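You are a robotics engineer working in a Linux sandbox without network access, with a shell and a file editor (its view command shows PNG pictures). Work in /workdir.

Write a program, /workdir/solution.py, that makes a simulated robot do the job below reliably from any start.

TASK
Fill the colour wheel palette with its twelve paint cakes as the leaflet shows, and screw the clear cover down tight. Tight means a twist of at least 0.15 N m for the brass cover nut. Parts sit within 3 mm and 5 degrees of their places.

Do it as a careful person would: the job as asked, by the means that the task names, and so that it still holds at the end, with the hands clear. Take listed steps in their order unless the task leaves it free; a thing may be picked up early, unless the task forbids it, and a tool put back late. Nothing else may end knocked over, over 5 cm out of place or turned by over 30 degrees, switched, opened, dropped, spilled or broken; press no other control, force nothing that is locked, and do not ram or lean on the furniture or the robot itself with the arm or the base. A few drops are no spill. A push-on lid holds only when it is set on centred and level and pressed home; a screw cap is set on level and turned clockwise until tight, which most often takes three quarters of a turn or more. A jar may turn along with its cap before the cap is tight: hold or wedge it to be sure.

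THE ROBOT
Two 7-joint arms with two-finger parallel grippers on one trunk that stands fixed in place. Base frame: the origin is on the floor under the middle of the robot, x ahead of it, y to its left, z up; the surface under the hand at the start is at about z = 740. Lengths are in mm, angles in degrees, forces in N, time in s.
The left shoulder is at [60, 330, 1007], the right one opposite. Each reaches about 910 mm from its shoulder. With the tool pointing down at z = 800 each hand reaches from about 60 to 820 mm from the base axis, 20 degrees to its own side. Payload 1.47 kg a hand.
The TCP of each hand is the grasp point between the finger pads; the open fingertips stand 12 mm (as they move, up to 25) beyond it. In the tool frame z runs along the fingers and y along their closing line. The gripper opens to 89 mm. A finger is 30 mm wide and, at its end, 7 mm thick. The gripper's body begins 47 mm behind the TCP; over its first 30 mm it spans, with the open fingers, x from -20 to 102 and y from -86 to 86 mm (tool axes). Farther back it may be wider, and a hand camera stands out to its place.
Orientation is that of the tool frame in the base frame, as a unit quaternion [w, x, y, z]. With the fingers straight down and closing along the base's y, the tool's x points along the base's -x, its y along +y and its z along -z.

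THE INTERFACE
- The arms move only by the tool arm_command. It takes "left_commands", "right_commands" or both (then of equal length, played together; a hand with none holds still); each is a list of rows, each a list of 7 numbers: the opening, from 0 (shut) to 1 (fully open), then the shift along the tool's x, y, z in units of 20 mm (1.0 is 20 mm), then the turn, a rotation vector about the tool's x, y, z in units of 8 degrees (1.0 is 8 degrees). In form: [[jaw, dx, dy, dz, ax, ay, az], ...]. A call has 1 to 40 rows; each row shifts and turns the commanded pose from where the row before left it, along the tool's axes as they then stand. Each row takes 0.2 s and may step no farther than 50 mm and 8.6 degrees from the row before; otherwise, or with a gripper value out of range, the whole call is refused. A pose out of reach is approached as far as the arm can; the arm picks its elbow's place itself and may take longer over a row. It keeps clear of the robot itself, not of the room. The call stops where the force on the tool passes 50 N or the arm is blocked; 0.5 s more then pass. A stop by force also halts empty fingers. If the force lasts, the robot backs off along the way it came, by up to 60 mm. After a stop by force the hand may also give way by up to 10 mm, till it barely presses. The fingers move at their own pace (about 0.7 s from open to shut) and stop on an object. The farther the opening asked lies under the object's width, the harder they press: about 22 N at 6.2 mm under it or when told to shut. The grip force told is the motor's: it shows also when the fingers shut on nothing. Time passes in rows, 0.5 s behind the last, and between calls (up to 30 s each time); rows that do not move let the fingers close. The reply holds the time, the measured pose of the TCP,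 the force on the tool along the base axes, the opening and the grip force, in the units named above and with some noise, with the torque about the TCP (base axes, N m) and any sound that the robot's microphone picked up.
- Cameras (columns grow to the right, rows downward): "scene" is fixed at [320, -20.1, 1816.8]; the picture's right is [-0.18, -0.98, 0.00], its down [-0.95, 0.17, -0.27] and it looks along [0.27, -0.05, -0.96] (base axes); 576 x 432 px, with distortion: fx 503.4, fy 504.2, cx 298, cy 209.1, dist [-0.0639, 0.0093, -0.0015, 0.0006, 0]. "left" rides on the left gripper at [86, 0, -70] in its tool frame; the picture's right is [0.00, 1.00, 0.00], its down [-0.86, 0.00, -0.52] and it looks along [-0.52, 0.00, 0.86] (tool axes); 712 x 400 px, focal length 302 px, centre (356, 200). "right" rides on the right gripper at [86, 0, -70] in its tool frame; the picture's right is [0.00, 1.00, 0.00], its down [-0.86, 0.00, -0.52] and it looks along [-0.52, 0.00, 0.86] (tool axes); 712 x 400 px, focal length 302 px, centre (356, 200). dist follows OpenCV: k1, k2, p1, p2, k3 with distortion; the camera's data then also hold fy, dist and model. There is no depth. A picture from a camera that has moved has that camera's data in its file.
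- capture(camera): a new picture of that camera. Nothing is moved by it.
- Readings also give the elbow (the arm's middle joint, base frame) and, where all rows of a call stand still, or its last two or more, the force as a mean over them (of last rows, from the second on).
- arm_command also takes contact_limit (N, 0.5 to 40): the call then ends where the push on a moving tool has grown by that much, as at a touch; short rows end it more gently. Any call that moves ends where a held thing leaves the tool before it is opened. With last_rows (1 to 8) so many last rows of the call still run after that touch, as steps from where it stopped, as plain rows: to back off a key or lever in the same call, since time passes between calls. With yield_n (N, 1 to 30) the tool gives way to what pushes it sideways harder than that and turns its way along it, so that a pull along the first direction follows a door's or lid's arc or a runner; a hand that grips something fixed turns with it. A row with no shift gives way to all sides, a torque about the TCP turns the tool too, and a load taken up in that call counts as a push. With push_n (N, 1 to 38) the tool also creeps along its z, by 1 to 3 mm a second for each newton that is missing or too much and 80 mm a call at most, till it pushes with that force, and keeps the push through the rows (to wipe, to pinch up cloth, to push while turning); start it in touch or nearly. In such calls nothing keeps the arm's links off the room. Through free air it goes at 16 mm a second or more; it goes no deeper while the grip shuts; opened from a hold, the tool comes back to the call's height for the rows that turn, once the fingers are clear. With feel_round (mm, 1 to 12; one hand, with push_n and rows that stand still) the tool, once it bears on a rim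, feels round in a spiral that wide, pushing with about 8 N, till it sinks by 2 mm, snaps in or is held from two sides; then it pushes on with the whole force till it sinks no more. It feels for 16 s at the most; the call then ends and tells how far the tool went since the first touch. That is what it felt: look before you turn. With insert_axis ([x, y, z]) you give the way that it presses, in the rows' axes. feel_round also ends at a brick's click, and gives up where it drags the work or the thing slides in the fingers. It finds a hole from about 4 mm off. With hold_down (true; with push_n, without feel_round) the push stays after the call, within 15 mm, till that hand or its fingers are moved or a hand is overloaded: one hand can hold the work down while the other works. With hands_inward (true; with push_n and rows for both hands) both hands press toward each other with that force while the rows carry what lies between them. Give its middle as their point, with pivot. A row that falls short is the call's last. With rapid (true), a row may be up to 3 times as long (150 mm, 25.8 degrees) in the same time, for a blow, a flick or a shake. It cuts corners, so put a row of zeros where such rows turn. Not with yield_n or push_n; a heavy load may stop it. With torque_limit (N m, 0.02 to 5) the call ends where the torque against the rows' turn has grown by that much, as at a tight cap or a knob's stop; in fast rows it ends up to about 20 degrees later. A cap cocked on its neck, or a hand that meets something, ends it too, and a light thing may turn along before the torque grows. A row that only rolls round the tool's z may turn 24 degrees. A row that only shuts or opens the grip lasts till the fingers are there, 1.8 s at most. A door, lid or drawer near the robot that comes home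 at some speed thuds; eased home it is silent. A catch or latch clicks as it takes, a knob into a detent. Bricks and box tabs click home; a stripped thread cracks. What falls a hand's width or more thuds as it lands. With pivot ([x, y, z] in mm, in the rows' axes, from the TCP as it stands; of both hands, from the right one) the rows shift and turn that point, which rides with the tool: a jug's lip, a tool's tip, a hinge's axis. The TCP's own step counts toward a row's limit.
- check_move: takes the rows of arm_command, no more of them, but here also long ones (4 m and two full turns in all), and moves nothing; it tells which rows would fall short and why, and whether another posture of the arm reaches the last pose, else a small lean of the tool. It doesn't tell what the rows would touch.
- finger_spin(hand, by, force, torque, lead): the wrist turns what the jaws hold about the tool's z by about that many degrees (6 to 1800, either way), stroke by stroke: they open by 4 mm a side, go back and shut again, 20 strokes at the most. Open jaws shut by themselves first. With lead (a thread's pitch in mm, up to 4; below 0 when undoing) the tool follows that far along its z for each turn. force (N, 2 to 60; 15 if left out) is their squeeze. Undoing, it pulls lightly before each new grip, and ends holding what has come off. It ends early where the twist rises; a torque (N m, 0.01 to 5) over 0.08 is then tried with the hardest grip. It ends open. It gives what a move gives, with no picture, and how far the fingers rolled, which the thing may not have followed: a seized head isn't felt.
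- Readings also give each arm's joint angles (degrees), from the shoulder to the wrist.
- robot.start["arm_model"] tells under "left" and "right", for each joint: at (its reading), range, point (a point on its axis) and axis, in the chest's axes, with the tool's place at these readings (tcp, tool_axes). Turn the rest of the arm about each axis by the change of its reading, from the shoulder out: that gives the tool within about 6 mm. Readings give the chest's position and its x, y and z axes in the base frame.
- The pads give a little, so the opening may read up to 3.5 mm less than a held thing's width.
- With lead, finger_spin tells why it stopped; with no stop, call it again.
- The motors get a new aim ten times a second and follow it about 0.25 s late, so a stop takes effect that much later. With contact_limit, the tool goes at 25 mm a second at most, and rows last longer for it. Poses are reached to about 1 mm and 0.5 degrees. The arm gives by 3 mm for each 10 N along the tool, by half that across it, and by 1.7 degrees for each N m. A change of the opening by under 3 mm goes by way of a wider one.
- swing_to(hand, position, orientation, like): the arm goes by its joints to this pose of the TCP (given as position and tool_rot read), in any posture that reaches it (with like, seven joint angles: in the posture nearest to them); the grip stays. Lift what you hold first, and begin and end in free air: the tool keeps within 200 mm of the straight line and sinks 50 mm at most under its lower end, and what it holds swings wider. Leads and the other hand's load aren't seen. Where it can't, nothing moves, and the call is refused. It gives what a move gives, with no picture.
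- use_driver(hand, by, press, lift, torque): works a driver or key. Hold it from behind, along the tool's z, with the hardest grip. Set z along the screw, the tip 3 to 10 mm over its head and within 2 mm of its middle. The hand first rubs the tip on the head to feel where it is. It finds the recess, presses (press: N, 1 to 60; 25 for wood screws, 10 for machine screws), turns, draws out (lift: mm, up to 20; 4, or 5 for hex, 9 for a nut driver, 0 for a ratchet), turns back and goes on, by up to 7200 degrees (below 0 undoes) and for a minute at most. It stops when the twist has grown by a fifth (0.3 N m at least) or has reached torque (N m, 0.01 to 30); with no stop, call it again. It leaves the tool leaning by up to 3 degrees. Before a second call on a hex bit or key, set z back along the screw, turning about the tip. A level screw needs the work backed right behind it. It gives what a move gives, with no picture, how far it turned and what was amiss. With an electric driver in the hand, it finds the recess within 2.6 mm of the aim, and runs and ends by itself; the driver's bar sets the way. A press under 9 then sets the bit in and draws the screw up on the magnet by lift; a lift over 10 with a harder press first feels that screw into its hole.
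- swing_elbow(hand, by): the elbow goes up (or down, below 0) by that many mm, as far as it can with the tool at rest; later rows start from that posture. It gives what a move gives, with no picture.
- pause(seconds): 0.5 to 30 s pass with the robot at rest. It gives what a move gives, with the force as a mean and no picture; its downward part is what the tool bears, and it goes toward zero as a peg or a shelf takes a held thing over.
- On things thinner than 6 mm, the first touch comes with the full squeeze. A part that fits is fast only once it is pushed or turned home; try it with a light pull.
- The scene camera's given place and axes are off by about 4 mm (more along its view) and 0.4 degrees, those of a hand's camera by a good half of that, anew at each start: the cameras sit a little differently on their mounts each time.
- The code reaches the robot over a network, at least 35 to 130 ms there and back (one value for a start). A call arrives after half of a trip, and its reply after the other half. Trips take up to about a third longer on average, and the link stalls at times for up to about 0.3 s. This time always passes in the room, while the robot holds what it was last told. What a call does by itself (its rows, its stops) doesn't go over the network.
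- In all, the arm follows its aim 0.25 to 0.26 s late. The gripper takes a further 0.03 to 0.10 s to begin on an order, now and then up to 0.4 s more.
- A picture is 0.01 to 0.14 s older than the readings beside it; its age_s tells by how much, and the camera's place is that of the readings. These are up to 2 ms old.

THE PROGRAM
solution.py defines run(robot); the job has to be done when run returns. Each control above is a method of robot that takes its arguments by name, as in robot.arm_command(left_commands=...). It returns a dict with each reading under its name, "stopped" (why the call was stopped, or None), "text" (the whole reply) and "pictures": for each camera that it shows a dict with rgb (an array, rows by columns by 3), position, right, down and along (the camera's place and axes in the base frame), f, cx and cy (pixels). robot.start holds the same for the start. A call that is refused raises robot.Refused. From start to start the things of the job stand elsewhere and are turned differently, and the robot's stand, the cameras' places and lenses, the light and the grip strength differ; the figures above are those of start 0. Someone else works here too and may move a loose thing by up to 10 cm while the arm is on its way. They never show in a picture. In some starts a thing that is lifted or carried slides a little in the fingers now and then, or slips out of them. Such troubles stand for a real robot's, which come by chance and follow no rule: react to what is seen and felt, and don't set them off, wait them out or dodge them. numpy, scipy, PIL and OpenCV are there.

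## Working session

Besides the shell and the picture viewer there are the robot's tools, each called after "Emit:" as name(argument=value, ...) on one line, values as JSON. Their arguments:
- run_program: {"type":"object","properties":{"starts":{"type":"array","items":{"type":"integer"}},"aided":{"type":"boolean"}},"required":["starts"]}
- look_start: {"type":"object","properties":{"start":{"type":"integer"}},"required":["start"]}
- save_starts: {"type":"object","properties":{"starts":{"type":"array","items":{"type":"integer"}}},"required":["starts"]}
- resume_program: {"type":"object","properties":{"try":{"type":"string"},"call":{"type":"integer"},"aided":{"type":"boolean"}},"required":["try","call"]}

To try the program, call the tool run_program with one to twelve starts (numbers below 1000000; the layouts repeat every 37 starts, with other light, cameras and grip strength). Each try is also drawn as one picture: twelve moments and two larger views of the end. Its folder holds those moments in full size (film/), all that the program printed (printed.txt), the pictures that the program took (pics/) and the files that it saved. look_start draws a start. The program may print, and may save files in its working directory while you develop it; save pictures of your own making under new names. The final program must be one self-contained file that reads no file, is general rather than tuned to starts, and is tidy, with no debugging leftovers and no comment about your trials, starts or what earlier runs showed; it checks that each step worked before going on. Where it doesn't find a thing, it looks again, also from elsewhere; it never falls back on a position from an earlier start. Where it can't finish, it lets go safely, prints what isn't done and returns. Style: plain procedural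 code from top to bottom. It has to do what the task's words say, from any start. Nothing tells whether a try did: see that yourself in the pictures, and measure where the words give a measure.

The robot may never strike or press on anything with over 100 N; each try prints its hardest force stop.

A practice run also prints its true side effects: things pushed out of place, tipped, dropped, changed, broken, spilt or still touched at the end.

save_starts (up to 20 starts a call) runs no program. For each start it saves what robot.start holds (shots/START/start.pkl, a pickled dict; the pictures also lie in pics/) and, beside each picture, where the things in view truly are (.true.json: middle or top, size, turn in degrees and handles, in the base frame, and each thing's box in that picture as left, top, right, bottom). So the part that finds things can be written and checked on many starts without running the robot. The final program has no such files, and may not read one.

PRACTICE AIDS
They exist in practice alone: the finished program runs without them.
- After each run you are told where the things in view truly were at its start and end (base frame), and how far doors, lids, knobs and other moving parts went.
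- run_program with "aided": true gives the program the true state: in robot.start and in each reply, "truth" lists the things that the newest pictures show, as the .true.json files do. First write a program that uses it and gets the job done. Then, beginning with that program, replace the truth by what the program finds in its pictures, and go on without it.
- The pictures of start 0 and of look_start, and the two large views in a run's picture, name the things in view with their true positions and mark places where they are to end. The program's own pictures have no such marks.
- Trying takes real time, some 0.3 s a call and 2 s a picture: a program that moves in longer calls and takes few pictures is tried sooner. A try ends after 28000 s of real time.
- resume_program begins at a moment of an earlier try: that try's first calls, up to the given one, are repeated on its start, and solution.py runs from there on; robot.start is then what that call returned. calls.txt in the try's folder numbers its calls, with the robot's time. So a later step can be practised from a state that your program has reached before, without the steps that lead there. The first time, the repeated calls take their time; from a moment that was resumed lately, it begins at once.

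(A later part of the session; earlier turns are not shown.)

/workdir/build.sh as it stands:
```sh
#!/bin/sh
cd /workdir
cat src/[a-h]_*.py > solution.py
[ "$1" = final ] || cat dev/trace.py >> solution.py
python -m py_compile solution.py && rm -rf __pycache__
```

```bash
cd /workdir && cat src/f_plan.py src/g_track.py
```

```text
# ---------------------------------------------------------------- planning

def size_of(name):
    return NUT if name == "nut" else KNOB if name == "cover" else CAKE


def shape_of(name):
    return cover_outline if name == "cover" else drum(size_of(name))


def heights_of(name):
    return HEIGHTS["cake" if name in CAKES else name]


def seat_of(w, name):
    """The pose in which a part belongs."""
    local = heights_of(name)[2] * UP
    if name in CAKES:
        local[:2] = well_centre(CAKES.index(name))[:2]
    return pose(w.palette.centre + w.palette.rot @ local, w.palette.rot)


def parts(w):
    """The poses of all parts that are known, loose or seated."""
    return {**w.things, **{name: seat_of(w, name) for name in w.seated}}


def board_inset(w, points):
    """How far points lie inside the board's outline; below 0 outside it."""
    local = np.abs((points - w.board.centre)[..., :2] @ w.board.rot[:2, :2]) - BOARD_HALF
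    return -(length(np.maximum(local, 0)) + np.minimum(local.max(-1), 0))


def off_board(w, point):
    """The level direction that leads from the board across its nearest edge."""
    return unit(board_inset(w, point - np.eye(3)) - board_inset(w, point + np.eye(3)))


def on_palette(w, points, margin=0.0):
    return length(points[..., :2] - w.palette.centre[:2]) < DISC_RADIUS + margin


def ground(w, points, margin=0.0):
    """Height of table or board under points, which count as margin mm wide."""
    return np.where(board_inset(w, points) > -margin, BOARD_TOP, TABLE)


def floor(w, points, margin=0.0):
    """The same, with the palette and the rims of its wells, or its cover."""
    away, axis = (points - w.palette.centre)[..., :2], w.palette.rot[:, 2]
    rims = np.abs(length(away) - WELL_CIRCLE) < WELL_OUTER + margin
    top = w.palette.centre[2] - away @ axis[:2] / axis[2]
    top = top + (HUB_HEIGHT + COVER_PLATE if "cover" in w.seated else WELL_HEIGHT * rims)
    return np.where(on_palette(w, points, margin), top, ground(w, points, margin))


def from_column(points, centre, radius, top):
    """Distance from points to an upright column."""
    d = np.stack([length(points[..., :2] - centre[:2]) - radius, points[..., 2] - top], -1)
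    return length(np.maximum(d, 0)) + np.minimum(d.max(-1), 0)


def room(w, points, but):
    """Distance from points to the nearest thing other than the named one."""
    middle = w.palette.centre
    columns = [(middle, HUB_RADIUS, middle[2] + HUB_HEIGHT), (middle, 3.0, middle[2] + STUD_HEIGHT)]
    for name, thing in parts(w).items():
        if name != but:
            (radius, half, _), leaning = size_of(name), thing.rot[2, 2] < 0.98
            columns.append((thing.centre, radius + 3 * leaning, thing.centre[2] + half + 5 * leaning))
            if name == "cover":
                columns.append((thing.centre, COVER_RADIUS, thing.centre[2] - half + COVER_PLATE))
    x, y, z = np.moveaxis(points - w.leaflet, -1, 0)
    leaflet = np.maximum(0.86 * (LEAFLET_LEAN * z - x), np.abs(y) - LEAFLET_HALF)
    wall = w.board.centre[1] + WALL - points[..., 1]
    return np.min([from_column(points, *column) for column in columns] + [leaflet, wall], axis=0)


def hand_points(opening):
    """Points on the fingers, and on the rest of the hand, in the tool's axes."""
    fingers = [[x, side * (opening / 2 + y), z] for side in (-1, 1) for x in (-15, -5, 5, 15)
               for y, z in ((0, TIP), (7, TIP), (7, TIP - 9), (14, TIP - 20), (16, TIP - 34))]
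    body = [[x, side * y, z] for side in (-1, 1) for x in (-20, 20)
            for y, z in ((opening / 2 + 32, -22), (opening / 2 + 44, -47), (35, -47), (0, -47))]
    body += [[x, y, z] for x, z in ((60, -47), (104, -47), (112, -95)) for y in (-26, 0, 26)]
    body += [[r * x, r * y, z] for x, y, _ in level(45.0 * np.arange(8))
             for r, z in ((40, -80), (45, -110), (50, -150), (55, -190), (60, -250))]
    return np.array(fingers, float), np.array(body, float)


def hand_cost(w, hand, place, rot, opening, but):
    """Cost of working at a tool pose: strain on the arm, and too little room round the hand."""
    parked = PARK[OTHER[hand]][:2] + [40.0, 0.0]
    if min(length(p[:2] - parked) for p in (place, place - WRIST_LENGTH * rot[:, 2])) < 250:
        return np.inf
    cost = max(strain(w, hand, place, rot), strain(w, hand, place - HOVER * rot[:, 2], rot))
    if cost == np.inf:
        return cost
    fingers, body = (place + p @ rot.T for p in hand_points(opening))
    clear = min(room(w, fingers, but).min(), room(w, body, but).min() - 4, (body[:, 2] - floor(w, body, 5)).min() - 4)
    stud = (w.palette.centre + STUD_HEIGHT * UP - place) @ rot
    if stud[2] < -47:
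        clear = min(clear, length(stud[:2]) - np.interp(-stud[2], [47, 80, 250], [45, 55, 75]))
    return cost + 1.5 * max(0.0, 12.0 - clear) + 25.0 * max(0.0, 2.0 - clear)


def cheapest(w, options, name):
    """Of options with a cost of their own, the one that is best together with the hand's cost."""
    best = None
    for option in sorted(options, key=lambda o: o.cost):
        if best and option.cost > best.cost:
            break
        option.cost += hand_cost(w, option.hand, option.place, option.rot, option.opening, name)
        if option.cost < (best.cost if best else 250.0):
            best = option
    return best


def lean_of(axis):
    """Angle of an axis, in the tool's axes, about the closing line; above 0 towards the camera."""
    return (np.degrees(np.arctan2(axis[0], -axis[2])) + 130) % 360 - 130


def grasp_rotations(name, axis):
    """Tool orientations that close across the axis; for a lying cake also on its two ends, or askew."""
    rotations = [frame_about(-axis, level(a)) for a in range(0, 360, 10) if axis[2] > 0.7]
    if name in CAKES and abs(axis[2]) < 0.2:
        rotations += [frame_about(-UP, side * np.cross(axis, UP)) for side in (-1, 1)]
        rotations += [tool(a, t) for a in range(-90, 91, 6) for t in (32, 40, 47, 55)]
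    downs = [-UP] + [np.sin(np.radians(t)) * level(a) - np.cos(np.radians(t)) * UP
                     for t in (8, 16, 24, 32, 40, 47, 55) for a in range(0, 360, 12)]
    return rotations + [frame_about(down, side * axis) for down in downs for side in (-1, 1)
                        if abs(down @ axis) < 0.995]


def plan_grasp(w, name, like=None):
    """The best way to take a part, or None; with like, the best of those close to that grasp.
    A grasp costs more if the part has to be set down again before the right hand can seat it."""
    thing, (radius, half, _), options = w.things[name], size_of(name), []
    for rot in grasp_rotations(name, thing.rot[:, 2]):
        along = min(abs(thing.rot[:, 2] @ rot[:, 1]), 1.0)
        by_ends, askew = along > 0.9, 0.01 < along < 0.99
        lean = 90.0 if by_ends else lean_of(thing.rot[:, 2] @ rot)
        width = 2 * (half * along + radius * np.sqrt(1 - along ** 2))
        straight = abs(lean) < (SEATING_LEAN - 1 if name in CAKES else 1.0)
        if (like and length(turn_between(like.rot, rot)) > 18) or (name == "cover" and not straight):
            continue
        depth = TIP - (6.5 if not straight else 0.0 if name in CAKES else 2.5)
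        place = thing.centre - rot @ [-4.0 if lean > 50 else 0.0, 0.0, depth]
        opening = width + (14.0 if by_ends or askew else 18.0)
        tips = [[x, y * side, TIP] for x in (-15, 0, 15) for y in (width / 2, opening / 2 + 7) for side in (-1, 1)]
        points = place + tips @ rot.T
        short = max(0.0, (floor(w, points, 3) + 2.2 - points[:, 2]).max())
        cost = 0.25 * angle_between(rot[:, 2], -UP) + 0.5 * short + 8.0 * max(0.0, depth - short * rot[2, 2] - TIP)
        cost += 0.4 * abs(np.degrees(np.arcsin(rot[2, 1]))) + 0.4 * abs(lean) * straight
        cost += 40.0 * by_ends + 45.0 * askew + 15.0 * max(0.0, short * length(rot[2, :2]) - 4.0)
        cost += np.interp(lean, [-130, -52, -48, -15, 60, 93, 97, 230], [90, 50, 10, 0, 0, 10, 30, 110])
        for hand in [like.hand] if like else OTHER:
            detour = not straight or hand == "left"
            fault = sum(length(turn_between(g.rot, rot)) < 25 for g in w.failed if g.hand == hand)
            roll = compass(rot[:, 0] @ turn(compass(place - SHOULDER[hand]) * UP))
            extra = 22.0 * detour + 4.0 * (hand == "left") + 15.0 * fault + 0.02 * abs(roll)
            options.append(Record(hand=hand, place=place + short * UP, rot=rot, opening=opening, cost=cost + extra,
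                                  gaps=((2 * half if askew else width) - 3.0, width + 2.0)))
    return cheapest(w, options, name)


def plan_set_down(w, hand, name, tried):
    """The best way to stand a held part upright on a free spot that the right hand reaches."""
    radius, (start, start_rot), held = size_of(name)[0], w.aim[hand], w.held
    wide = COVER_RADIUS if name == "cover" else radius
    spots = grid(330, 740, -560, 220, 15.0).reshape(-1, 3)
    spots[:, 2] = ground(w, spots)
    free = np.minimum(room(w, spots, name), length((spots - w.palette.centre)[:, :2]) - DISC_RADIUS) - wide
    far = length((spots - SHOULDER["right"])[:, :2])
    costs = (0.02 * length(spots - start) + 0.02 * length(spots - w.palette.centre) + 0.6 * np.maximum(38 - free, 0)
             + 0.1 * np.maximum(np.abs(far - 520) - 120, 0))
    fine = (free > 12) & (np.abs(board_inset(w, spots)) > wide + 18) & (far < 690)
    fine &= length((spots - PARK["left"])[:, :2] - [40.0, 0.0]) > 262
    for spot in tried:
        fine &= length((spots - spot)[:, :2]) > 45
    lean, options = 0.0 if abs(held.rot[1, 2]) > 0.9 else lean_of(held.rot[:, 2]), []
    for tilt in {np.clip(lean + change, -24.0, 62.0) for change in (0, -12, -24, 12)}:
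        rest = min(abs(lean - tilt), 45.0)
        for heading in range(0, 360, 15):
            rot = tool(heading, tilt)
            cost = 0.4 * rest + 2.0 * max(0.0, rest - 28) + 0.15 * abs(tilt)
            cost += 0.04 * length(turn_between(start_rot, rot))
            centre = underside(size_of(name), rot @ held.rot[:, 2]) * UP
            options += [Record(hand=hand, place=spots[k] + centre - rot @ held.centre, rot=rot, spot=spots[k],
                               opening=2 * radius + 18.0, cost=cost + costs[k])
                        for k in np.flatnonzero(fine)[np.argsort(costs[fine])[:80]]]
    return cheapest(w, options, name)


def plan_seating(w, name, like=None):
    """The best tool pose for the held part to sit in its place, or None; with like, at that heading."""
    seat, axis, options = seat_of(w, name), w.held.rot[:, 2], []
    too_deep = ([0, 0, TIP] - w.held.centre) @ -axis > 3.5 and name in CAKES
    if too_deep or angle_between(axis, -UP) > (SEATING_LEAN if name in CAKES else 4.0):
        return None
    for heading in [like.heading] if like else range(0, 360, 10):
        rot = aligning(tool(heading) @ axis, seat.rot[:, 2]) @ tool(heading)
        roll = posture("right", seat.centre, rot)[0][6] - w.reply["right_joint angles"][6]
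        options.append(Record(hand="right", place=seat.centre - rot @ w.held.centre, rot=rot, heading=heading,
                              opening=2 * size_of(name)[0] + 8.0, cost=0.02 * abs(roll)))
    return cheapest(w, options, name)


def palette_cost(w, centres):
    """How badly the palette would stand: wells out of the right hand's reach, or apt to tip."""
    far = length((centres - SHOULDER["right"])[..., :2])
    return np.maximum(np.abs(far - 505.0) - 122.0, 0) + 0.7 * np.maximum(45.0 - np.abs(board_inset(w, centres)), 0)


def plan_slide(w):
    """A short slide that leaves the palette standing better, or None."""
    now = w.palette.centre
    centres = now + around(40, 2.0).reshape(-1, 3)
    costs = palette_cost(w, centres) + 0.05 * length(centres - now)
    costs[length((centres - w.palette_home)[:, :2]) > 40] = np.inf
    costs[board_inset(w, centres) * board_inset(w, now) < 0] = np.inf
    for name, thing in w.things.items():
        needed = DISC_RADIUS + (COVER_RADIUS if name == "cover" else 16.0) + 6.0
        for t in (0.3, 0.6, 1.0):
            costs[length((now + t * (centres - now) - thing.centre)[:, :2])
                  < min(needed, length((now - thing.centre)[:2]))] = np.inf
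    return centres[costs.argmin()] - now if costs.min() < palette_cost(w, now) - 5.0 else None


# ---------------------------------------------------------------- keeping track of things

def survey(w, attempt):
    """Views of the whole work place; each attempt looks from other places."""
    aside = (0.0, 60.0, 30.0)[attempt % 3]
    return [look_from(w, hand, [x, y + aside, 996.0 - tilt], tool(0, tilt)) for hand, x, y, tilt in SURVEY]


def look_over(w, hand, spot):
    """Views of a spot from above and from either side."""
    views = []
    for aside in ([-85.0, -75.0], [-15.0, 75.0]):
        place = np.array([*(spot[:2] + aside), 930.0])
        place[1] = np.clip(place[1], *((-20.0, 330.0) if hand == "left" else (-600.0, 130.0)))
        place = easy_place(w, hand, place)
        wanted = 26 + np.degrees(np.arctan2(spot[0] - place[0] - 55, 280))
        tilt = min(range(-10, 46, 5), key=lambda t: 0.2 * abs(t - wanted) + strain(w, hand, place, tool(0, t)))
        views.append(look_from(w, hand, place, tool(0, tilt)))
    return views


def palette_now(w):
    """The palette's outline with what it holds by now."""
    empty = [i for i, name in enumerate(CAKES) if name not in w.seated]
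    tops = [circle(well_centre(i) + (HEIGHTS["cake"][2] + CAKE[1] - WELL_HEIGHT) * UP, CAKE[0], 20)
            for i in range(12) if i not in empty]
    rows = np.vstack([palette_outline(empty)(UP)] + tops)
    if "cover" in w.seated:
        rows = np.vstack(tops + [circle((HUB_HEIGHT + COVER_PLATE) * UP, COVER_RADIUS, 72),
                                 circle((HUB_HEIGHT + 2 * KNOB[1]) * UP, KNOB[0], 28)])
    return lambda eye: rows


def measure_palette(w, mount=None):
    """Fit the palette from four sides and give the views, or None if it isn't there.
    The same views can tell how the camera sits on the right hand."""
    bearing, views = compass(w.palette.centre - SHOULDER["right"]), []
    for roll, tilt in ((-135, -5), (-45, 25), (45, 25), (135, -5)):
        rot = tool(bearing + roll, tilt)
        eye = w.palette.centre - 215 * rot @ CAMERA_AXES[:, 2]
        views.append(look_from(w, "right", eye - rot @ CAMERA_PLACE, rot))
    at = fit(views, palette_now(w), w.palette, [5, 5, 3, 2, 2, 3], (9, 7, 5, 3, 2, 1.5, 1.5), mount=mount)
    if at.support < 0.25:
        return None
    w.palette = at
    return views


def palette_stands(w, view):
    """Whether a close view shows the palette about where it was; small shifts are taken over."""
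    shape, small, (centre, rot) = palette_now(w), [halved(view)], (w.palette.centre, w.palette.rot)
    shifted = max((best_shift(small, shape, pose(centre, rot @ turn(a * UP)), around(10, 1.0), 100)
                   for a in (-4, -2, 0, 2, 4)), key=lambda at: at.score)
    at = max((fit([view], shape, start, [2, 2, 0.01, 0.01, 0.01, 1.5], (5, 3, 2, 1.5), rot)
              for start in (w.palette, shifted)), key=lambda at: at.support)
    if at.support > 0.32:
        w.palette = at
    return at.support > 0.32


def search_palette(w):
    """Find the palette anew. Gives views of it."""
    x, y, _ = w.palette.centre
    for aside in ([0, 0, 0], [-60, 50, 0], [40, -60, 0]):
        views = look_over(w, "right", w.palette.centre + aside)
        found = find_palette(w, views, (x - 130, x + 130, y - 130, y + 130))
        if found:
            w.palette = found
            views = views if holding(w, "right") else measure_palette(w)
            if views:
                return views
    raise GiveUp("the palette can't be found")


def colour_cost(albedo, name):
    """How unlike the named part's a colour is, in tint and in brightness."""
    a, b = (np.log(c + 0.15 * c.max() + 0.01) for c in (albedo, np.array(ALBEDO[name])))
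    tint = a - b - (a - b).mean()
    return tint @ tint / 0.25 ** 2, ((a.max() - b.max()) / 0.55) ** 2


def name_drums(w, found, fell_from=None):
    """Give the loose parts' names to what was found, by colour, shape and last known place."""
    names = [name for name in CAKES + ["nut"] if name not in w.seated]
    costs, poses = np.full((len(names), len(found) + len(names)), 9.0), {}
    for k, cake in enumerate(found):
        albedo, nut = albedo_of(w, cake.views, cake), drum_guesses(w, cake.views, NUT, cake.centre, 6)[0]
        nut.views = cake.views
        if cake.rot[2, 2] < 0.2:
            away = off_board(w, cake.centre) if fell_from is None else cake.centre - fell_from
            cake.rot = frame_about(cake.rot[:, 2] * (1 if cake.rot[:2, 2] @ away[:2] > 0 else -1), UP)
        for i, name in enumerate(names):
            at, other = (nut, cake) if name == "nut" else (cake, nut)
            cost = 99.0 if albedo is None else min(sum(colour_cost(albedo, name)), 4.0 if name == "nut" else 99.0)
            cost += 40 * max(0.0, 0.55 - at.score) + np.clip(60 * (other.score - at.score), 0, 7)
            if name in w.things:
                moved = length((at.centre - w.things[name].centre)[:2])
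                cost += 99.0 if moved > 45 else moved / 10 - 2
            if at.score < 0.55 and sum(length((at.centre - spot)[:2]) < 12 for spot in w.vacant) > 1:
                cost = 99.0
            costs[i, k], poses[i, k] = cost, at
    for i, k in zip(*optimize.linear_sum_assignment(costs)):
        if k < len(found) and costs[i, k] < 9.0:
            w.things[names[i]] = poses[i, k]


def search(w, name, near=None, fell=False):
    """Find a part that is not where it was: first round the place it was near, then everywhere."""
    w.things.pop(name, None)
    if fell and name in CAKES:
        w.top_signs[name] = 0.0
    for attempt in range(near is None or len(w.vacant) > 2, 4):
        if attempt == 0:
            views, reach = look_over(w, "left" if near[1] > 130 else "right", near), 190.0
        else:
            views, reach = survey(w, attempt + len(w.vacant)), 1000.0
        middle = w.board.centre if attempt else near
        if name == "cover":
            x, y, _ = middle
            found = find_cover(w, views, AREA if attempt else (x - 140, x + 140, y - 140, y + 140))
            if found:
                w.things[name] = found
        else:
            name_drums(w, find_drums(w, views, middle, reach, True), near if fell else None)
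        if name in w.things:
            return
    raise GiveUp(f"the {name} part can't be found")


def look_aside(w, hand, name, centre):
    """A second look at a place, with the hand turned round it."""
    place, rot = w.aim[hand]
    poses = [(centre + turn(a * UP) @ (place - centre) + 5 * UP, turn(a * UP) @ rot) for a in (-44, 44)]
    travel(w, hand, *min(poses, key=lambda p: hand_cost(w, hand, *p, 67.0, name)))
    return look(w, hand)


def check_way_up(w, name, view, at):
    """Add up the signs that a standing cake shows its top; if they are against it, turn its pose over."""
    w.top_signs[name] += top_look(view, at)
    if -0.5 < w.top_signs[name] < 2 * SURE_OF_TOP:
        second = look_aside(w, view.hand, name, at.centre)
        w.top_signs[name] += top_look(second, refine_drum(w, [second, view], CAKE, at))
    if w.top_signs[name] < 0:
        at.rot = at.rot @ FLIP


def inspect(w, name, view):
    """Measure a part again from close by. False if it isn't there."""
    last, size, small = w.things[name], size_of(name), halved(view)
    if name == "cover":
        guess = best_shift([small], cover_outline, last, around(14, 2.0), 100)
        at = fit([view], cover_outline, guess, [3, 3, 2, 2, 2, 0.01], (7, 5, 3, 2))
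        at.score = score_of([small], cover_outline, at)
    else:
        guesses = drum_guesses(w, [small] + last.views[:2], size, last.centre, 8)
        at = max((refine_drum(w, [view] + last.views, size, guess)
                  for guess in guesses[:4 if uneven(w, last.centre) else 1]), key=lambda at: at.support)
        if name in CAKES and abs(at.rot[2, 2]) < 0.2 and at.rot[:2, 2] @ last.rot[:2, 2] < 0:
            at.rot = at.rot @ FLIP
        at.score = score_of([small], drum(size), at) - blemish(w, [view], size, at)
        at.views = [small] + last.views[:1]
    if at.score < 0.4:
        w.vacant.append(last.centre)
        return False
    if name in CAKES and at.rot[2, 2] > 0.97 and not uneven(w, at.centre):
        check_way_up(w, name, view, at)
    elif name in CAKES and at.rot[2, 2] < 0.2:
        w.top_signs[name] = 0.0
    w.things[name] = at
    return True


def in_hand(w, name, view):
    """Measure where the held part sits in the tool's axes; it may have slid down or turned between the pads."""
    shape, slides = shape_of(name), grid(-8, 8, -6, 12, 1.0)[..., [0, 2, 1]]
    last = pose(view.place + view.rot @ w.held.centre, view.rot @ w.held.rot)
    best = fit([view], shape, last, [0.5, 0.2, 0.4, 0.2, 1.0, 0.01], (3, 2, 1.5), view.rot)
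    best.support += 0.15
    for swivel in (0, -5, 5, -10, 10, -16, 16, -22, 22, -30, 30, -38, 38, -47, 47, -56, 56, -66, 66, -78, 78, 90):
        start = pose(last.centre, turn(swivel * view.rot[:, 1]) @ last.rot)
        scores = score_map([view], shape, start, slides @ view.rot.T, 25) - 0.008 * length(slides * [2, 1, 1])
        start.centre += view.rot @ slides.reshape(-1, 3)[scores.argmax()]
        at = fit([view], shape, start, [1, 0.2, 3, 0.2, 3, 0.01], (5, 3, 2, 1.5), view.rot)
        at.support -= 0.001 * abs(swivel) + 0.005 * length((at.centre - last.centre) * [3, 3, 1])
        best = max(best, at, key=lambda p: p.support)
    if best.support > 0.25:
        w.held = pose((best.centre - view.place) @ view.rot, view.rot.T @ best.rot)


def sits(w, name, views):
    """How well views bear out that a part is in its place, from 0 to 1; the nut anywhere on its thread."""
    (_, slides, ends), seat = heights_of(name), seat_of(w, name)
    shape, supports = drum(CAKE_IN_WELL) if name in CAKES else shape_of(name), [0.0]
    for height in np.arange(0.0, slides - ends + 0.1, 2.0):
        start = pose(seat.centre + height * seat.rot[:, 2], seat.rot)
        at = fit(views, shape, start, [1, 1, 1.5, 4, 4, 0.01], (4, 3, 2, 1.5), seat.rot)
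        if length(at.centre - start.centre) < 2.8 and length(turn_between(seat.rot, at.rot)) < 9:
            supports.append(at.support - blemish(w, views, size_of(name), start))
    if name not in CAKES:
        return max(supports)
    cocked = [pose(seat.centre + seat.rot @ (2.8 * UP + 1.3 * level(a)), seat.rot @ turn(15 * level(a + 90)))
              for a in range(0, 360, 45)]
    rival = max(fit(views, shape, at, [0.7, 0.7, 0.7, 1.5, 1.5, 0.01], (4, 3, 2, 1.5)).support for at in cocked)
    return max(supports) - 2 * max(0.0, rival - max(supports) - 0.05)


def check_seat(w, name):
    """Whether the part that was just let go sits in its place; in doubt, the hand looks from a second side."""
    views = [look(w, "right")]
    if not palette_stands(w, views[0]):
        return sits(w, name, search_palette(w)) > SITS
    support = sits(w, name, views)
    if 0.1 < support < 0.65:
        support = sits(w, name, views + [look_aside(w, "right", name, seat_of(w, name).centre)])
    return support > SITS
```

```bash
cd /workdir && cat src/h_job.py; cat dev/trace.py; cat dev/end.py; cat dev/drop.py
```

```text
# ---------------------------------------------------------------- the steps

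def set_up(w):
    """Find everything, and learn from the palette how the cameras sit on the hands."""
    for attempt in range(3):
        views = survey(w, attempt)
        w.palette = find_palette(w, views, (300, 800, -450, 200)) if find_board(w, views) else None
        if w.palette:
            find_leaflet(w, views)
            if measure_palette(w, w.mount["right"]):
                break
            w.mount["right"][:] = 0
    else:
        raise GiveUp("the board with the palette can't be found")
    left = [view for view in views if view.hand == "left"]
    left.append(look_from(w, "left", raised(w.palette.centre + [20, 170, 0], 900.0), tool(0)))
    fit(left, palette_now(w), w.palette, [0.01] * 6, (9, 7, 5, 3, 2, 1.5, 1.5), mount=w.mount["left"])
    for view in views:
        mount_camera(view, w.mount[view.hand])
    w.board = fit([view for view in views if view.hand == "right"], board_outline, w.board,
                  [5, 5, 0.01, 0.01, 0.01, 1], (5, 3, 2))
    w.palette_home = w.palette.centre
    cover = find_cover(w, views, AREA)
    if cover:
        w.things["cover"] = cover
    name_drums(w, find_drums(w, views, w.board.centre, 1000.0, False))


def slide_palette(w):
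    """Draw the palette by its hub to where it stands firm and every well is within reach."""
    way = plan_slide(w)
    if way is None:
        return
    place = w.palette.centre + 28.0 * UP
    rot = min((tool(heading) for heading in range(0, 360, 10)),
              key=lambda rot: strain(w, "right", place, rot) + 10 * abs(rot[:, 0] @ unit(way)))
    w.jaw["right"] = 52.0 / FULL_GAP
    if not travel(w, "right", raised(place, HIGH), rot) or not palette_stands(w, look(w, "right")):
        search_palette(w)
        return
    place = w.palette.centre + 28.0 * UP
    if (home_in(w, "right", place + 55 * UP, rot, 1.5)
            and follow(w, "right", [(place, rot)], 5.0, contact_limit=8)):
        set_gap(w, "right", 0.0)
        shift(w, "right", way, 4.0, contact_limit=25)
        set_gap(w, "right", 52.0)
        w.palette.centre = w.palette.centre + (measured(w, "right")[0] - place) * [1, 1, 0]
    if not measure_palette(w):
        search_palette(w)


def take(w, name):
    """Pick a part up. The hand that has it, or None."""
    grasp = plan_grasp(w, name)
    if grasp is None:
        search(w, name, w.things[name].centre)
        return None
    hand = grasp.hand
    w.jaw[hand] = 0.75
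    if not travel(w, hand, grasp.place - HOVER * grasp.rot[:, 2], grasp.rot):
        w.failed.append(grasp)
        return None
    if not inspect(w, name, look(w, hand)):
        w.failed.append(grasp)
        search(w, name, w.things[name].centre)
        return None
    thing, close = w.things[name], plan_grasp(w, name, grasp)
    if close is None or close.cost > grasp.cost + 15:
        return None
    w.jaw[hand] = close.opening / FULL_GAP
    above = close.place - 22.0 * close.rot[:, 2]
    if home_in(w, hand, above, close.rot, 1.5) and home_in(w, hand, close.place, close.rot, 1.5, contact_limit=8):
        set_gap(w, hand, 0.0)
        if close.gaps[0] < gap(w, hand) < close.gaps[1]:
            place, rot = measured(w, hand)
            axis = thing.rot[:, 2] @ rot
            w.held = pose((thing.centre - place) @ rot * [1, 0, 1],
                          turn([90, 0, 0] if abs(axis[1]) > 0.9 else [0, -lean_of(axis), 0]) @ FLIP)
            del w.things[name]
            w.vacant, w.taken_at = [], close
            shift(w, hand, (max(LOW, place[2] + 35) - place[2]) * UP, 12.0)
            return hand
        set_gap(w, hand, close.opening)
    w.failed.append(close)
    follow(w, hand, [(above, close.rot)])
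    search(w, name, thing.centre)
    return None


def let_go(w, hand, opening):
    set_gap(w, hand, opening)
    shift(w, hand, -HOVER * w.aim[hand][1][:, 2], 12.0)
    w.jaw[hand] = 0.75
    shift(w, hand, 10.0 * UP, 5.0)


def set_down(w, hand, name):
    """Stand the held part on a free spot, as upright as the hand allows, unless it slips out on the way."""
    tried = []
    while holding(w, hand):
        in_hand(w, name, look(w, hand))
        plan = plan_set_down(w, hand, name, tried)
        if plan is None or len(tried) > 4:
            raise GiveUp(f"there is no room to set the {name} part down")
        tried.append(plan.spot)
        if not travel(w, hand, plan.place + 32.0 * UP, plan.rot, HIGH if name == "cover" else LOW):
            continue
        shift(w, hand, -42.0 * UP, 3.0, contact_limit=4)
        place, rot = measured(w, hand)
        if holding(w, hand) and place[2] < plan.place[2] + 12:
            axis = rot @ w.held.rot[:, 2]
            at = resting(w, size_of(name), place + rot @ w.held.centre, UP if axis[2] > 0.6 else unit(axis * [1, 1, 0]))
            at.views, w.things[name], w.failed = [], at, []
            let_go(w, hand, plan.opening)
            if not inspect(w, name, look(w, hand)):
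                search(w, name, at.centre, True)
            return
        shift(w, hand, 25.0 * UP, 8.0)


def aim_at_seat(w, name):
    """Bring the held part over its place and measure both. The pose in which it will sit, or None."""
    meets, _, ends = heights_of(name)
    for _ in range(3):
        plan = plan_seating(w, name)
        if plan is None or not travel(w, "right", plan.place + (meets - ends + 24) * w.palette.rot[:, 2], plan.rot,
                                      LOW if name in CAKES else HIGH):
            return None
        view = look(w, "right")
        if not holding(w, "right"):
            return None
        in_hand(w, name, view)
        if palette_stands(w, view):
            closer = plan_seating(w, name, plan)
            if closer is None or length(closer.place - plan.place) < 12:
                return closer
        else:
            search_palette(w)
    return None


def put_in(w, name):
    """Lower the part in the right hand into its well or onto the stud. True once it is down."""
    meets, slides, ends = heights_of(name)
    for _ in range(3):
        plan, axis = aim_at_seat(w, name), w.palette.rot[:, 2]
        if plan is None:
            return False
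        for clear, within in ((8.0, 1.0), (2.5, 0.35)):
            home_in(w, "right", plan.place + (meets - ends + clear) * axis, plan.rot, within, contact_limit=5)
            if not holding(w, "right"):
                return False
        shift(w, "right", (slides - meets - 4) * axis, 2.5, contact_limit=7 if name in CAKES else 5)
        for feel in (True, False):
            if not holding(w, "right"):
                return False
            if (measured(w, "right")[0] - plan.place) @ axis + ends < slides + 2.8:
                return True
            if feel:
                send(w, "right", [[0.0] * 7] * 3, push_n=5, feel_round=3, insert_axis=(-axis @ plan.rot).tolist())
                w.aim["right"] = measured(w, "right")
        shift(w, "right", ((plan.place - measured(w, "right")[0]) @ axis + meets - ends + 8) * axis, 5.0)
    return False


def spin(w, by, torque):
    """Turn the nut clockwise. True if the twist rose to the torque."""
    w.reply = w.robot.finger_spin(hand="right", by=by, torque=torque, lead=THREAD_LEAD)
    w.aim["right"], w.jaw["right"] = measured(w, "right"), max(gap(w, "right"), 1.0) / FULL_GAP
    return "twist" in (w.reply["stopped"] or "")


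def screw_down(w):
    """Run the nut down gently, tighten it, and follow up for as long as the fingers hold. True if it is tight."""
    for _ in range(5):
        if spin(w, 720, 0.07):
            tight = any(spin(w, 30, share * TWIST) for share in (1.0, 1.0, 1.0, 0.8))
            for _ in range(3):
                if not (tight and spin(w, 10, 1.15 * TWIST)):
                    break
            return tight
        if w.reply["stopped"]:
            break
    return False


def tighten(w):
    """Take hold of the nut on its stud again for as long as it isn't tight."""
    for _ in range(3):
        if w.tight:
            return
        w.held = pose([0.0, 0.0, TIP], FLIP)
        plan, axis = plan_seating(w, "nut"), w.palette.rot[:, 2]
        w.jaw["right"] = 46.0 / FULL_GAP
        if plan is None or not travel(w, "right", plan.place + HOVER * axis, plan.rot):
            continue
        if not check_seat(w, "nut"):
            w.seated.remove("nut")
            search(w, "nut", w.palette.centre, True)
            bring_home(w, "nut")
            continue
        plan = plan_seating(w, "nut", plan) or plan
        if (home_in(w, "right", plan.place + 22 * axis, plan.rot, 1.0)
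                and home_in(w, "right", plan.place, plan.rot, 0.7, contact_limit=8)):
            w.tight = screw_down(w)
        let_go(w, "right", 46.0)


def bring_home(w, name, near=None):
    """Take a part to its place, by way of a free spot if it can't go there as it is held."""
    w.failed, w.vacant = [], []
    for _ in range(18):
        last = w.things.get(name) or (None if near is None else pose(near, np.eye(3)))
        if last and last.rot[2, 2] > 0.95 and length((last.centre - seat_of(w, name).centre)[:2]) < 12:
            if sits(w, name, measure_palette(w) or search_palette(w)) > SITS:
                break
        if name not in w.things:
            search(w, name, near, True)
            continue
        hand = take(w, name)
        if hand is None:
            continue
        right_way_up = name not in CAKES or w.top_signs[name] > SURE_OF_TOP
        if hand == "right" and holding(w, hand) and right_way_up and put_in(w, name):
            w.tight = name == "nut" and screw_down(w)
            let_go(w, hand, 2 * size_of(name)[0] + 8.0)
            if check_seat(w, name):
                break
        set_down(w, hand, name)
        near = measured(w, hand)[0]
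    else:
        raise GiveUp(f"the {name} part won't go to its place")
    w.things.pop(name, None)
    w.seated.append(name)


def check_wells(w):
    """Look the full palette over from four sides before it is covered, and mend what is amiss."""
    views = measure_palette(w) or search_palette(w)
    amiss = [name for name in CAKES if sits(w, name, views) < SITS]
    w.seated = [name for name in w.seated if name not in amiss]
    for name in amiss:
        bring_home(w, name, seat_of(w, name).centre)


def clear_away(w, hand):
    """Put back what the hand still holds, and park it."""
    try:
        if holding(w, hand):
            travel(w, hand, w.taken_at.place + 30.0 * UP, w.taken_at.rot)
            shift(w, hand, (TABLE + 10.0 - w.aim[hand][0][2]) * UP, 3.0, contact_limit=4)
            let_go(w, hand, w.taken_at.opening)
        travel(w, hand, PARK[hand], tool(0))
    except w.robot.Refused as reason:
        print(f"The {hand} hand isn't parked:", reason)


def run(robot):
    w = Record(robot=robot, reply=robot.start, jaw={hand: 1.0 for hand in OTHER},
               mount={hand: np.zeros(6) for hand in OTHER}, leaflet=np.array([790.0, 0.0, TABLE]),
               things={}, seated=[], top_signs=dict.fromkeys(CAKES, 0.4), failed=[], vacant=[], tight=False)
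    w.aim = {hand: measured(w, hand) for hand in OTHER}
    try:
        set_up(w)
        slide_palette(w)
        for name in CAKES:
            bring_home(w, name)
        check_wells(w)
        bring_home(w, "cover")
        bring_home(w, "nut")
        tighten(w)
    except (GiveUp, robot.Refused) as reason:
        print("Stopped:", reason)
    for hand in sorted(OTHER, key=lambda hand: not holding(w, hand)):
        clear_away(w, hand)
    missing = [name for name in CAKES + ["cover", "nut"] if name not in w.seated]
    print("Not in place: " + ", ".join(missing) if missing else "Done." if w.tight else "The nut isn't tight.")


# ======== development tracing ========
import pickle as _pk, time as _tm, traceback as _tb
np.set_printoptions(precision=1,suppress=True,linewidth=200)
_L=[];_T={};_D=[0];_W=[None]
def _key(n): return n.split()[0] if 'cake' in n else 'nut' if 'nut' in n else 'cover' if 'cover' in n else 'palette' if 'palette' in n else 'board' if 'board' in n else 'leaflet'
_OUT=[]
def _p(*a):
    w=_W[0]; _OUT.append('%6.1f c%d '%(w.reply['clock'] if w else 0,_N[0])+' '*_D[0]+' '.join(str(x) for x in a))
_N=[0];_E=[(0,0)]
class _R:
    def __init__(s,r): s.r=r; s.start=r.start; s.Refused=r.Refused
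    def __getattr__(s,n):
        f=getattr(s.r,n)
        def g(**k):
            _N[0]+=1; r=f(**k)
            if 'left_elbow' in r and r['left_elbow'][1]>_E[0][0]: _E[0]=(r['left_elbow'][1],_N[0])
            for t in r.get('truth') or []: _T[_key(t['name'])]=t
            if n=='capture': _L.append(dict(pic={a:(cv2.imencode('.png',np.asarray(b))[1] if a=='rgb' else b) for a,b in r['pictures'][k['camera']].items()},hand=k['camera'],truth=r.get('truth'),place=measured(_W[0],k['camera'])[0],gap=gap(_W[0],k['camera']),call=_N[0]))
            elif n=='finger_spin' or 'feel_round' in k or (r.get('stopped') and 'as much as was asked' not in r['stopped']):
                h=k.get('hand') or ('left' if 'left_commands' in k else 'right')
                _p('!',n,{a:b for a,b in k.items() if 'commands' not in a and a not in('like','orientation','insert_axis')},np.array(r[h+'_position']),r[h+'_finger_gap'],r.get('fingers rolled',''),(r.get('stopped') or '')[:110])
            elif k.get('contact_limit') in (5,7) and r.get('stopped'): _p('touch',np.array(r['right_position']),np.array(r['right_ft_force']))
            elif n=='swing_to': _p('swing',k['hand'],np.array(r[k['hand']+'_joint angles']).round())
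            for l in r.get('text','').split('\n'):
                if 'sound' in l or 'microphone' in l or 'heard' in l: _p('!!',l[:120])
            return r
        return g
_look=look
def look(w,hand):
    v=_look(w,hand); v.id=len(_L)-1; return v
def _tr(n):
    t=_T.get(n); return '' if t is None else 'true %s t%d'%(np.array(t['centre']),t['tilt'])
def _ps(at): return '%s t%.0f>%.0f'%(at.centre,angle_between(at.rot[:,2],UP),compass(at.rot[:,2]))+(' s%.2f'%at.score if hasattr(at,'score') else '')
def _state(w):
    d={k:v for k,v in vars(w).items() if k not in('robot','reply','things')}
    d['things']={n:Record(**{**vars(t),'views':[(v.id,v.f<200) for v in getattr(t,'views',[])]}) for n,t in w.things.items()}
    return _pk.dumps(d)
_EV=[];_F=[None]
_fit=fit
def fit(*a,**k):
    r=_fit(*a,**k); _F[0]=r; return r
def _wrap(name,after=None,before=None,keep=False):
    f=globals()[name]
    def g(w,*a,**k):
        _W[0]=w
        if before: _p(name,before(w,*a))
        if keep: _EV.append((name,[x.id if hasattr(x,'id') else [v.id for v in x] if isinstance(x,list) and x and hasattr(x[0],'id') else None if isinstance(x,list) else x for x in a],_state(w)))
        _D[0]+=1;t=_tm.process_time()
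        try: r=f(w,*a,**k)
        finally: _D[0]-=1
        s=after(w,r,*a) if after else None
        if s is not None: _p(name,s,'[%.0fs]'%(_tm.process_time()-t) if _tm.process_time()-t>3 else '')
        return r
    globals()[name]=g
def _g(g): return None if g is None else '%s %s h%.0f t%.0f cost%.0f %s'%(g.hand,g.place.round(),compass(g.rot[:,0]),angle_between(g.rot[:,2],-UP),g.cost,getattr(g,'final',''))
_wrap('set_up',lambda w,r:'%s %s\n'%(w.mount,w.leaflet)+'\n'.join('     %s %s %s'%(n,_ps(t),_tr(n)) for n,t in w.things.items()))
_wrap('measure_palette',lambda w,r,*a:'%s %s yaw %.1f sup %.2f %s'%(bool(r),_ps(w.palette),compass(w.palette.rot[:,0]),_F[0].support,_tr('palette')))
_wrap('palette_stands',lambda w,r,v:'#%d %s %s yaw %.1f sup %.2f'%(v.id,r,w.palette.centre,compass(w.palette.rot[:,0]),w.palette.support if r else _F[0].support),keep=True)
_tl=top_look
def top_look(v,at):
    r=_tl(v,at)
    if r<.1: _p('top_look %.2f'%r)
    return r
_wrap('search_palette',before=lambda w:'')
_wrap('plan_slide',lambda w,r:str(r))
_wrap('bring_home',before=lambda w,n,*a:'===== '+n)
_wrap('search',lambda w,r,n,*a:'-> %s %s'%(_ps(w.things[n]),_tr(n)),lambda w,n,*a:'%s %s from #%d'%(n,a,len(_L)),keep=True)
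_wrap('plan_grasp',lambda w,r,*a:str(_g(r)) if len(a)==1 or r is None else None)
_wrap('plan_set_down',lambda w,r,*a:str(_g(r)))
_wrap('inspect',lambda w,r,n,v:'#%d %s %s %s'%(v.id,r,_ps(w.things[n] if r else _F[0]),_tr(n)),keep=True)
def _th(w,n,v):
    t=_T.get(n); return '' if t is None else 'true %s t%d'%((np.array(t['centre'])-v.place)@v.rot,t['tilt'])
_wrap('in_hand',lambda w,r,n,v:'#%d -> %s lean %.1f sup %.2f %s'%(v.id,w.held.centre,lean_of(w.held.rot[:,2]),_F[0].support,_th(w,n,v)),keep=True)
_wrap('take',lambda w,r,n:'%s gap %.1f held %s lean %.0f'%(r,gap(w,r),w.held.centre,lean_of(w.held.rot[:,2])) if r else 'None')
_wrap('travel',lambda w,r,h,goal,*a:None if r else 'FAILED %s %s at %s J%s'%(h,goal.round(),measured(w,h)[0].round(),np.round(w.reply[h+'_joint angles'])))
_wrap('put_in',lambda w,r,n:'%s %s'%(r,(measured(w,'right')[0]+measured(w,'right')[1]@w.held.centre-seat_of(w,n).centre)))
_wrap('set_down',lambda w,r,*a:str(r))
_wrap('check_seat',lambda w,r,n:str(r))
_wrap('sits',lambda w,r,n,*a:'%s n%d %.2f off %s tilt %.1f sup %.2f %s'%(n,len(a[0]),r,_F[0].centre-seat_of(w,n).centre,angle_between(_F[0].rot[:,2],w.palette.rot[:,2]),_F[0].support,_tr(n)),keep=True)
_run=run
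def run(robot):
    try: _run(_R(robot))
    except Exception: _OUT.append(_tb.format_exc()); print(_OUT[-1][-600:])
    finally:
        print('calls',_N[0],'pics',len(_L),'cpu %.0f'%_tm.process_time(),'elbow',_E[0],'wall %.0f'%(_W[0].board.centre[1]+658))
        open('trace.txt','w').write('\n'.join(_OUT)+'\n'); _pk.dump(dict(log=_L,events=_EV),open('trace.pkl','wb'))
import sys,glob,pickle,numpy as np
exec(open('/workdir/dev/data.py').read())
# true end state from the last truths in the trace
for pat in sys.argv[1:]:
  for d in sorted(glob.glob(f'/workdir/runs/{pat}')):
    try: L=pickle.load(open(d+'/trace.pkl','rb'))['log']
    except Exception: print(d,'no trace'); continue
    T={}
    for e in L:
        if e['truth']: T.update(tr(e))
    p=np.array(T['palette']['centre'],float); bad=[]
    y=np.array(T['yellow']['centre'])-p; a0=compass(y)
    for i,n in enumerate(CAKES+['cover','nut']):
        t=T[n]; c=np.array(t['centre'])-p
        want=75*level(a0-30*i)+[0,0,-12] if i<12 else np.array([0,0,9 if n=='cover' else 26])
        if length(c-want)>(3.5 if T['palette']['tilt']<1 else 7) or t['tilt']>5: bad.append((n,(c-want).round(),t['tilt']))
    print(d.split('/')[-1],'OK' if not bad else bad)

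# ---- practice only: let things fall on purpose
_rng=np.random.default_rng(SEED); _dropped=set(); _cur=[None]
_bh=bring_home
def bring_home(w,name,*a):
    _cur[0]=name; return _bh(w,name,*a)
_send=send
def send(w,hand,rows,**o):
    if not o and len(rows)>=5 and holding(w,hand) and _cur[0] not in _dropped and _rng.random()<PROB.get(_cur[0],PROB['cake']):
        _dropped.add(_cur[0]); k=int(_rng.integers(max(1,int(len(rows)*LATE)),len(rows)-1))
        _send(w,hand,[list(r) for r in rows[:k]]+[[0.6]+list(r[1:]) for r in rows[k:k+2]]+[[0.6,0,0,0,0,0,0]]*2+[[0.,0,0,0,0,0,0]]*4)
        w.aim[hand]=measured(w,hand); _p('DROP',_cur[0],hand,w.aim[hand][0]); return False
    return _send(w,hand,rows,**o)
```

```bash
cd /workdir && ./build.sh final && awk 'length>120' solution.py | wc -l && wc -l solution.py && grep -n "truth\|open(" solution.py
```

```text
0
1527 solution.py
```

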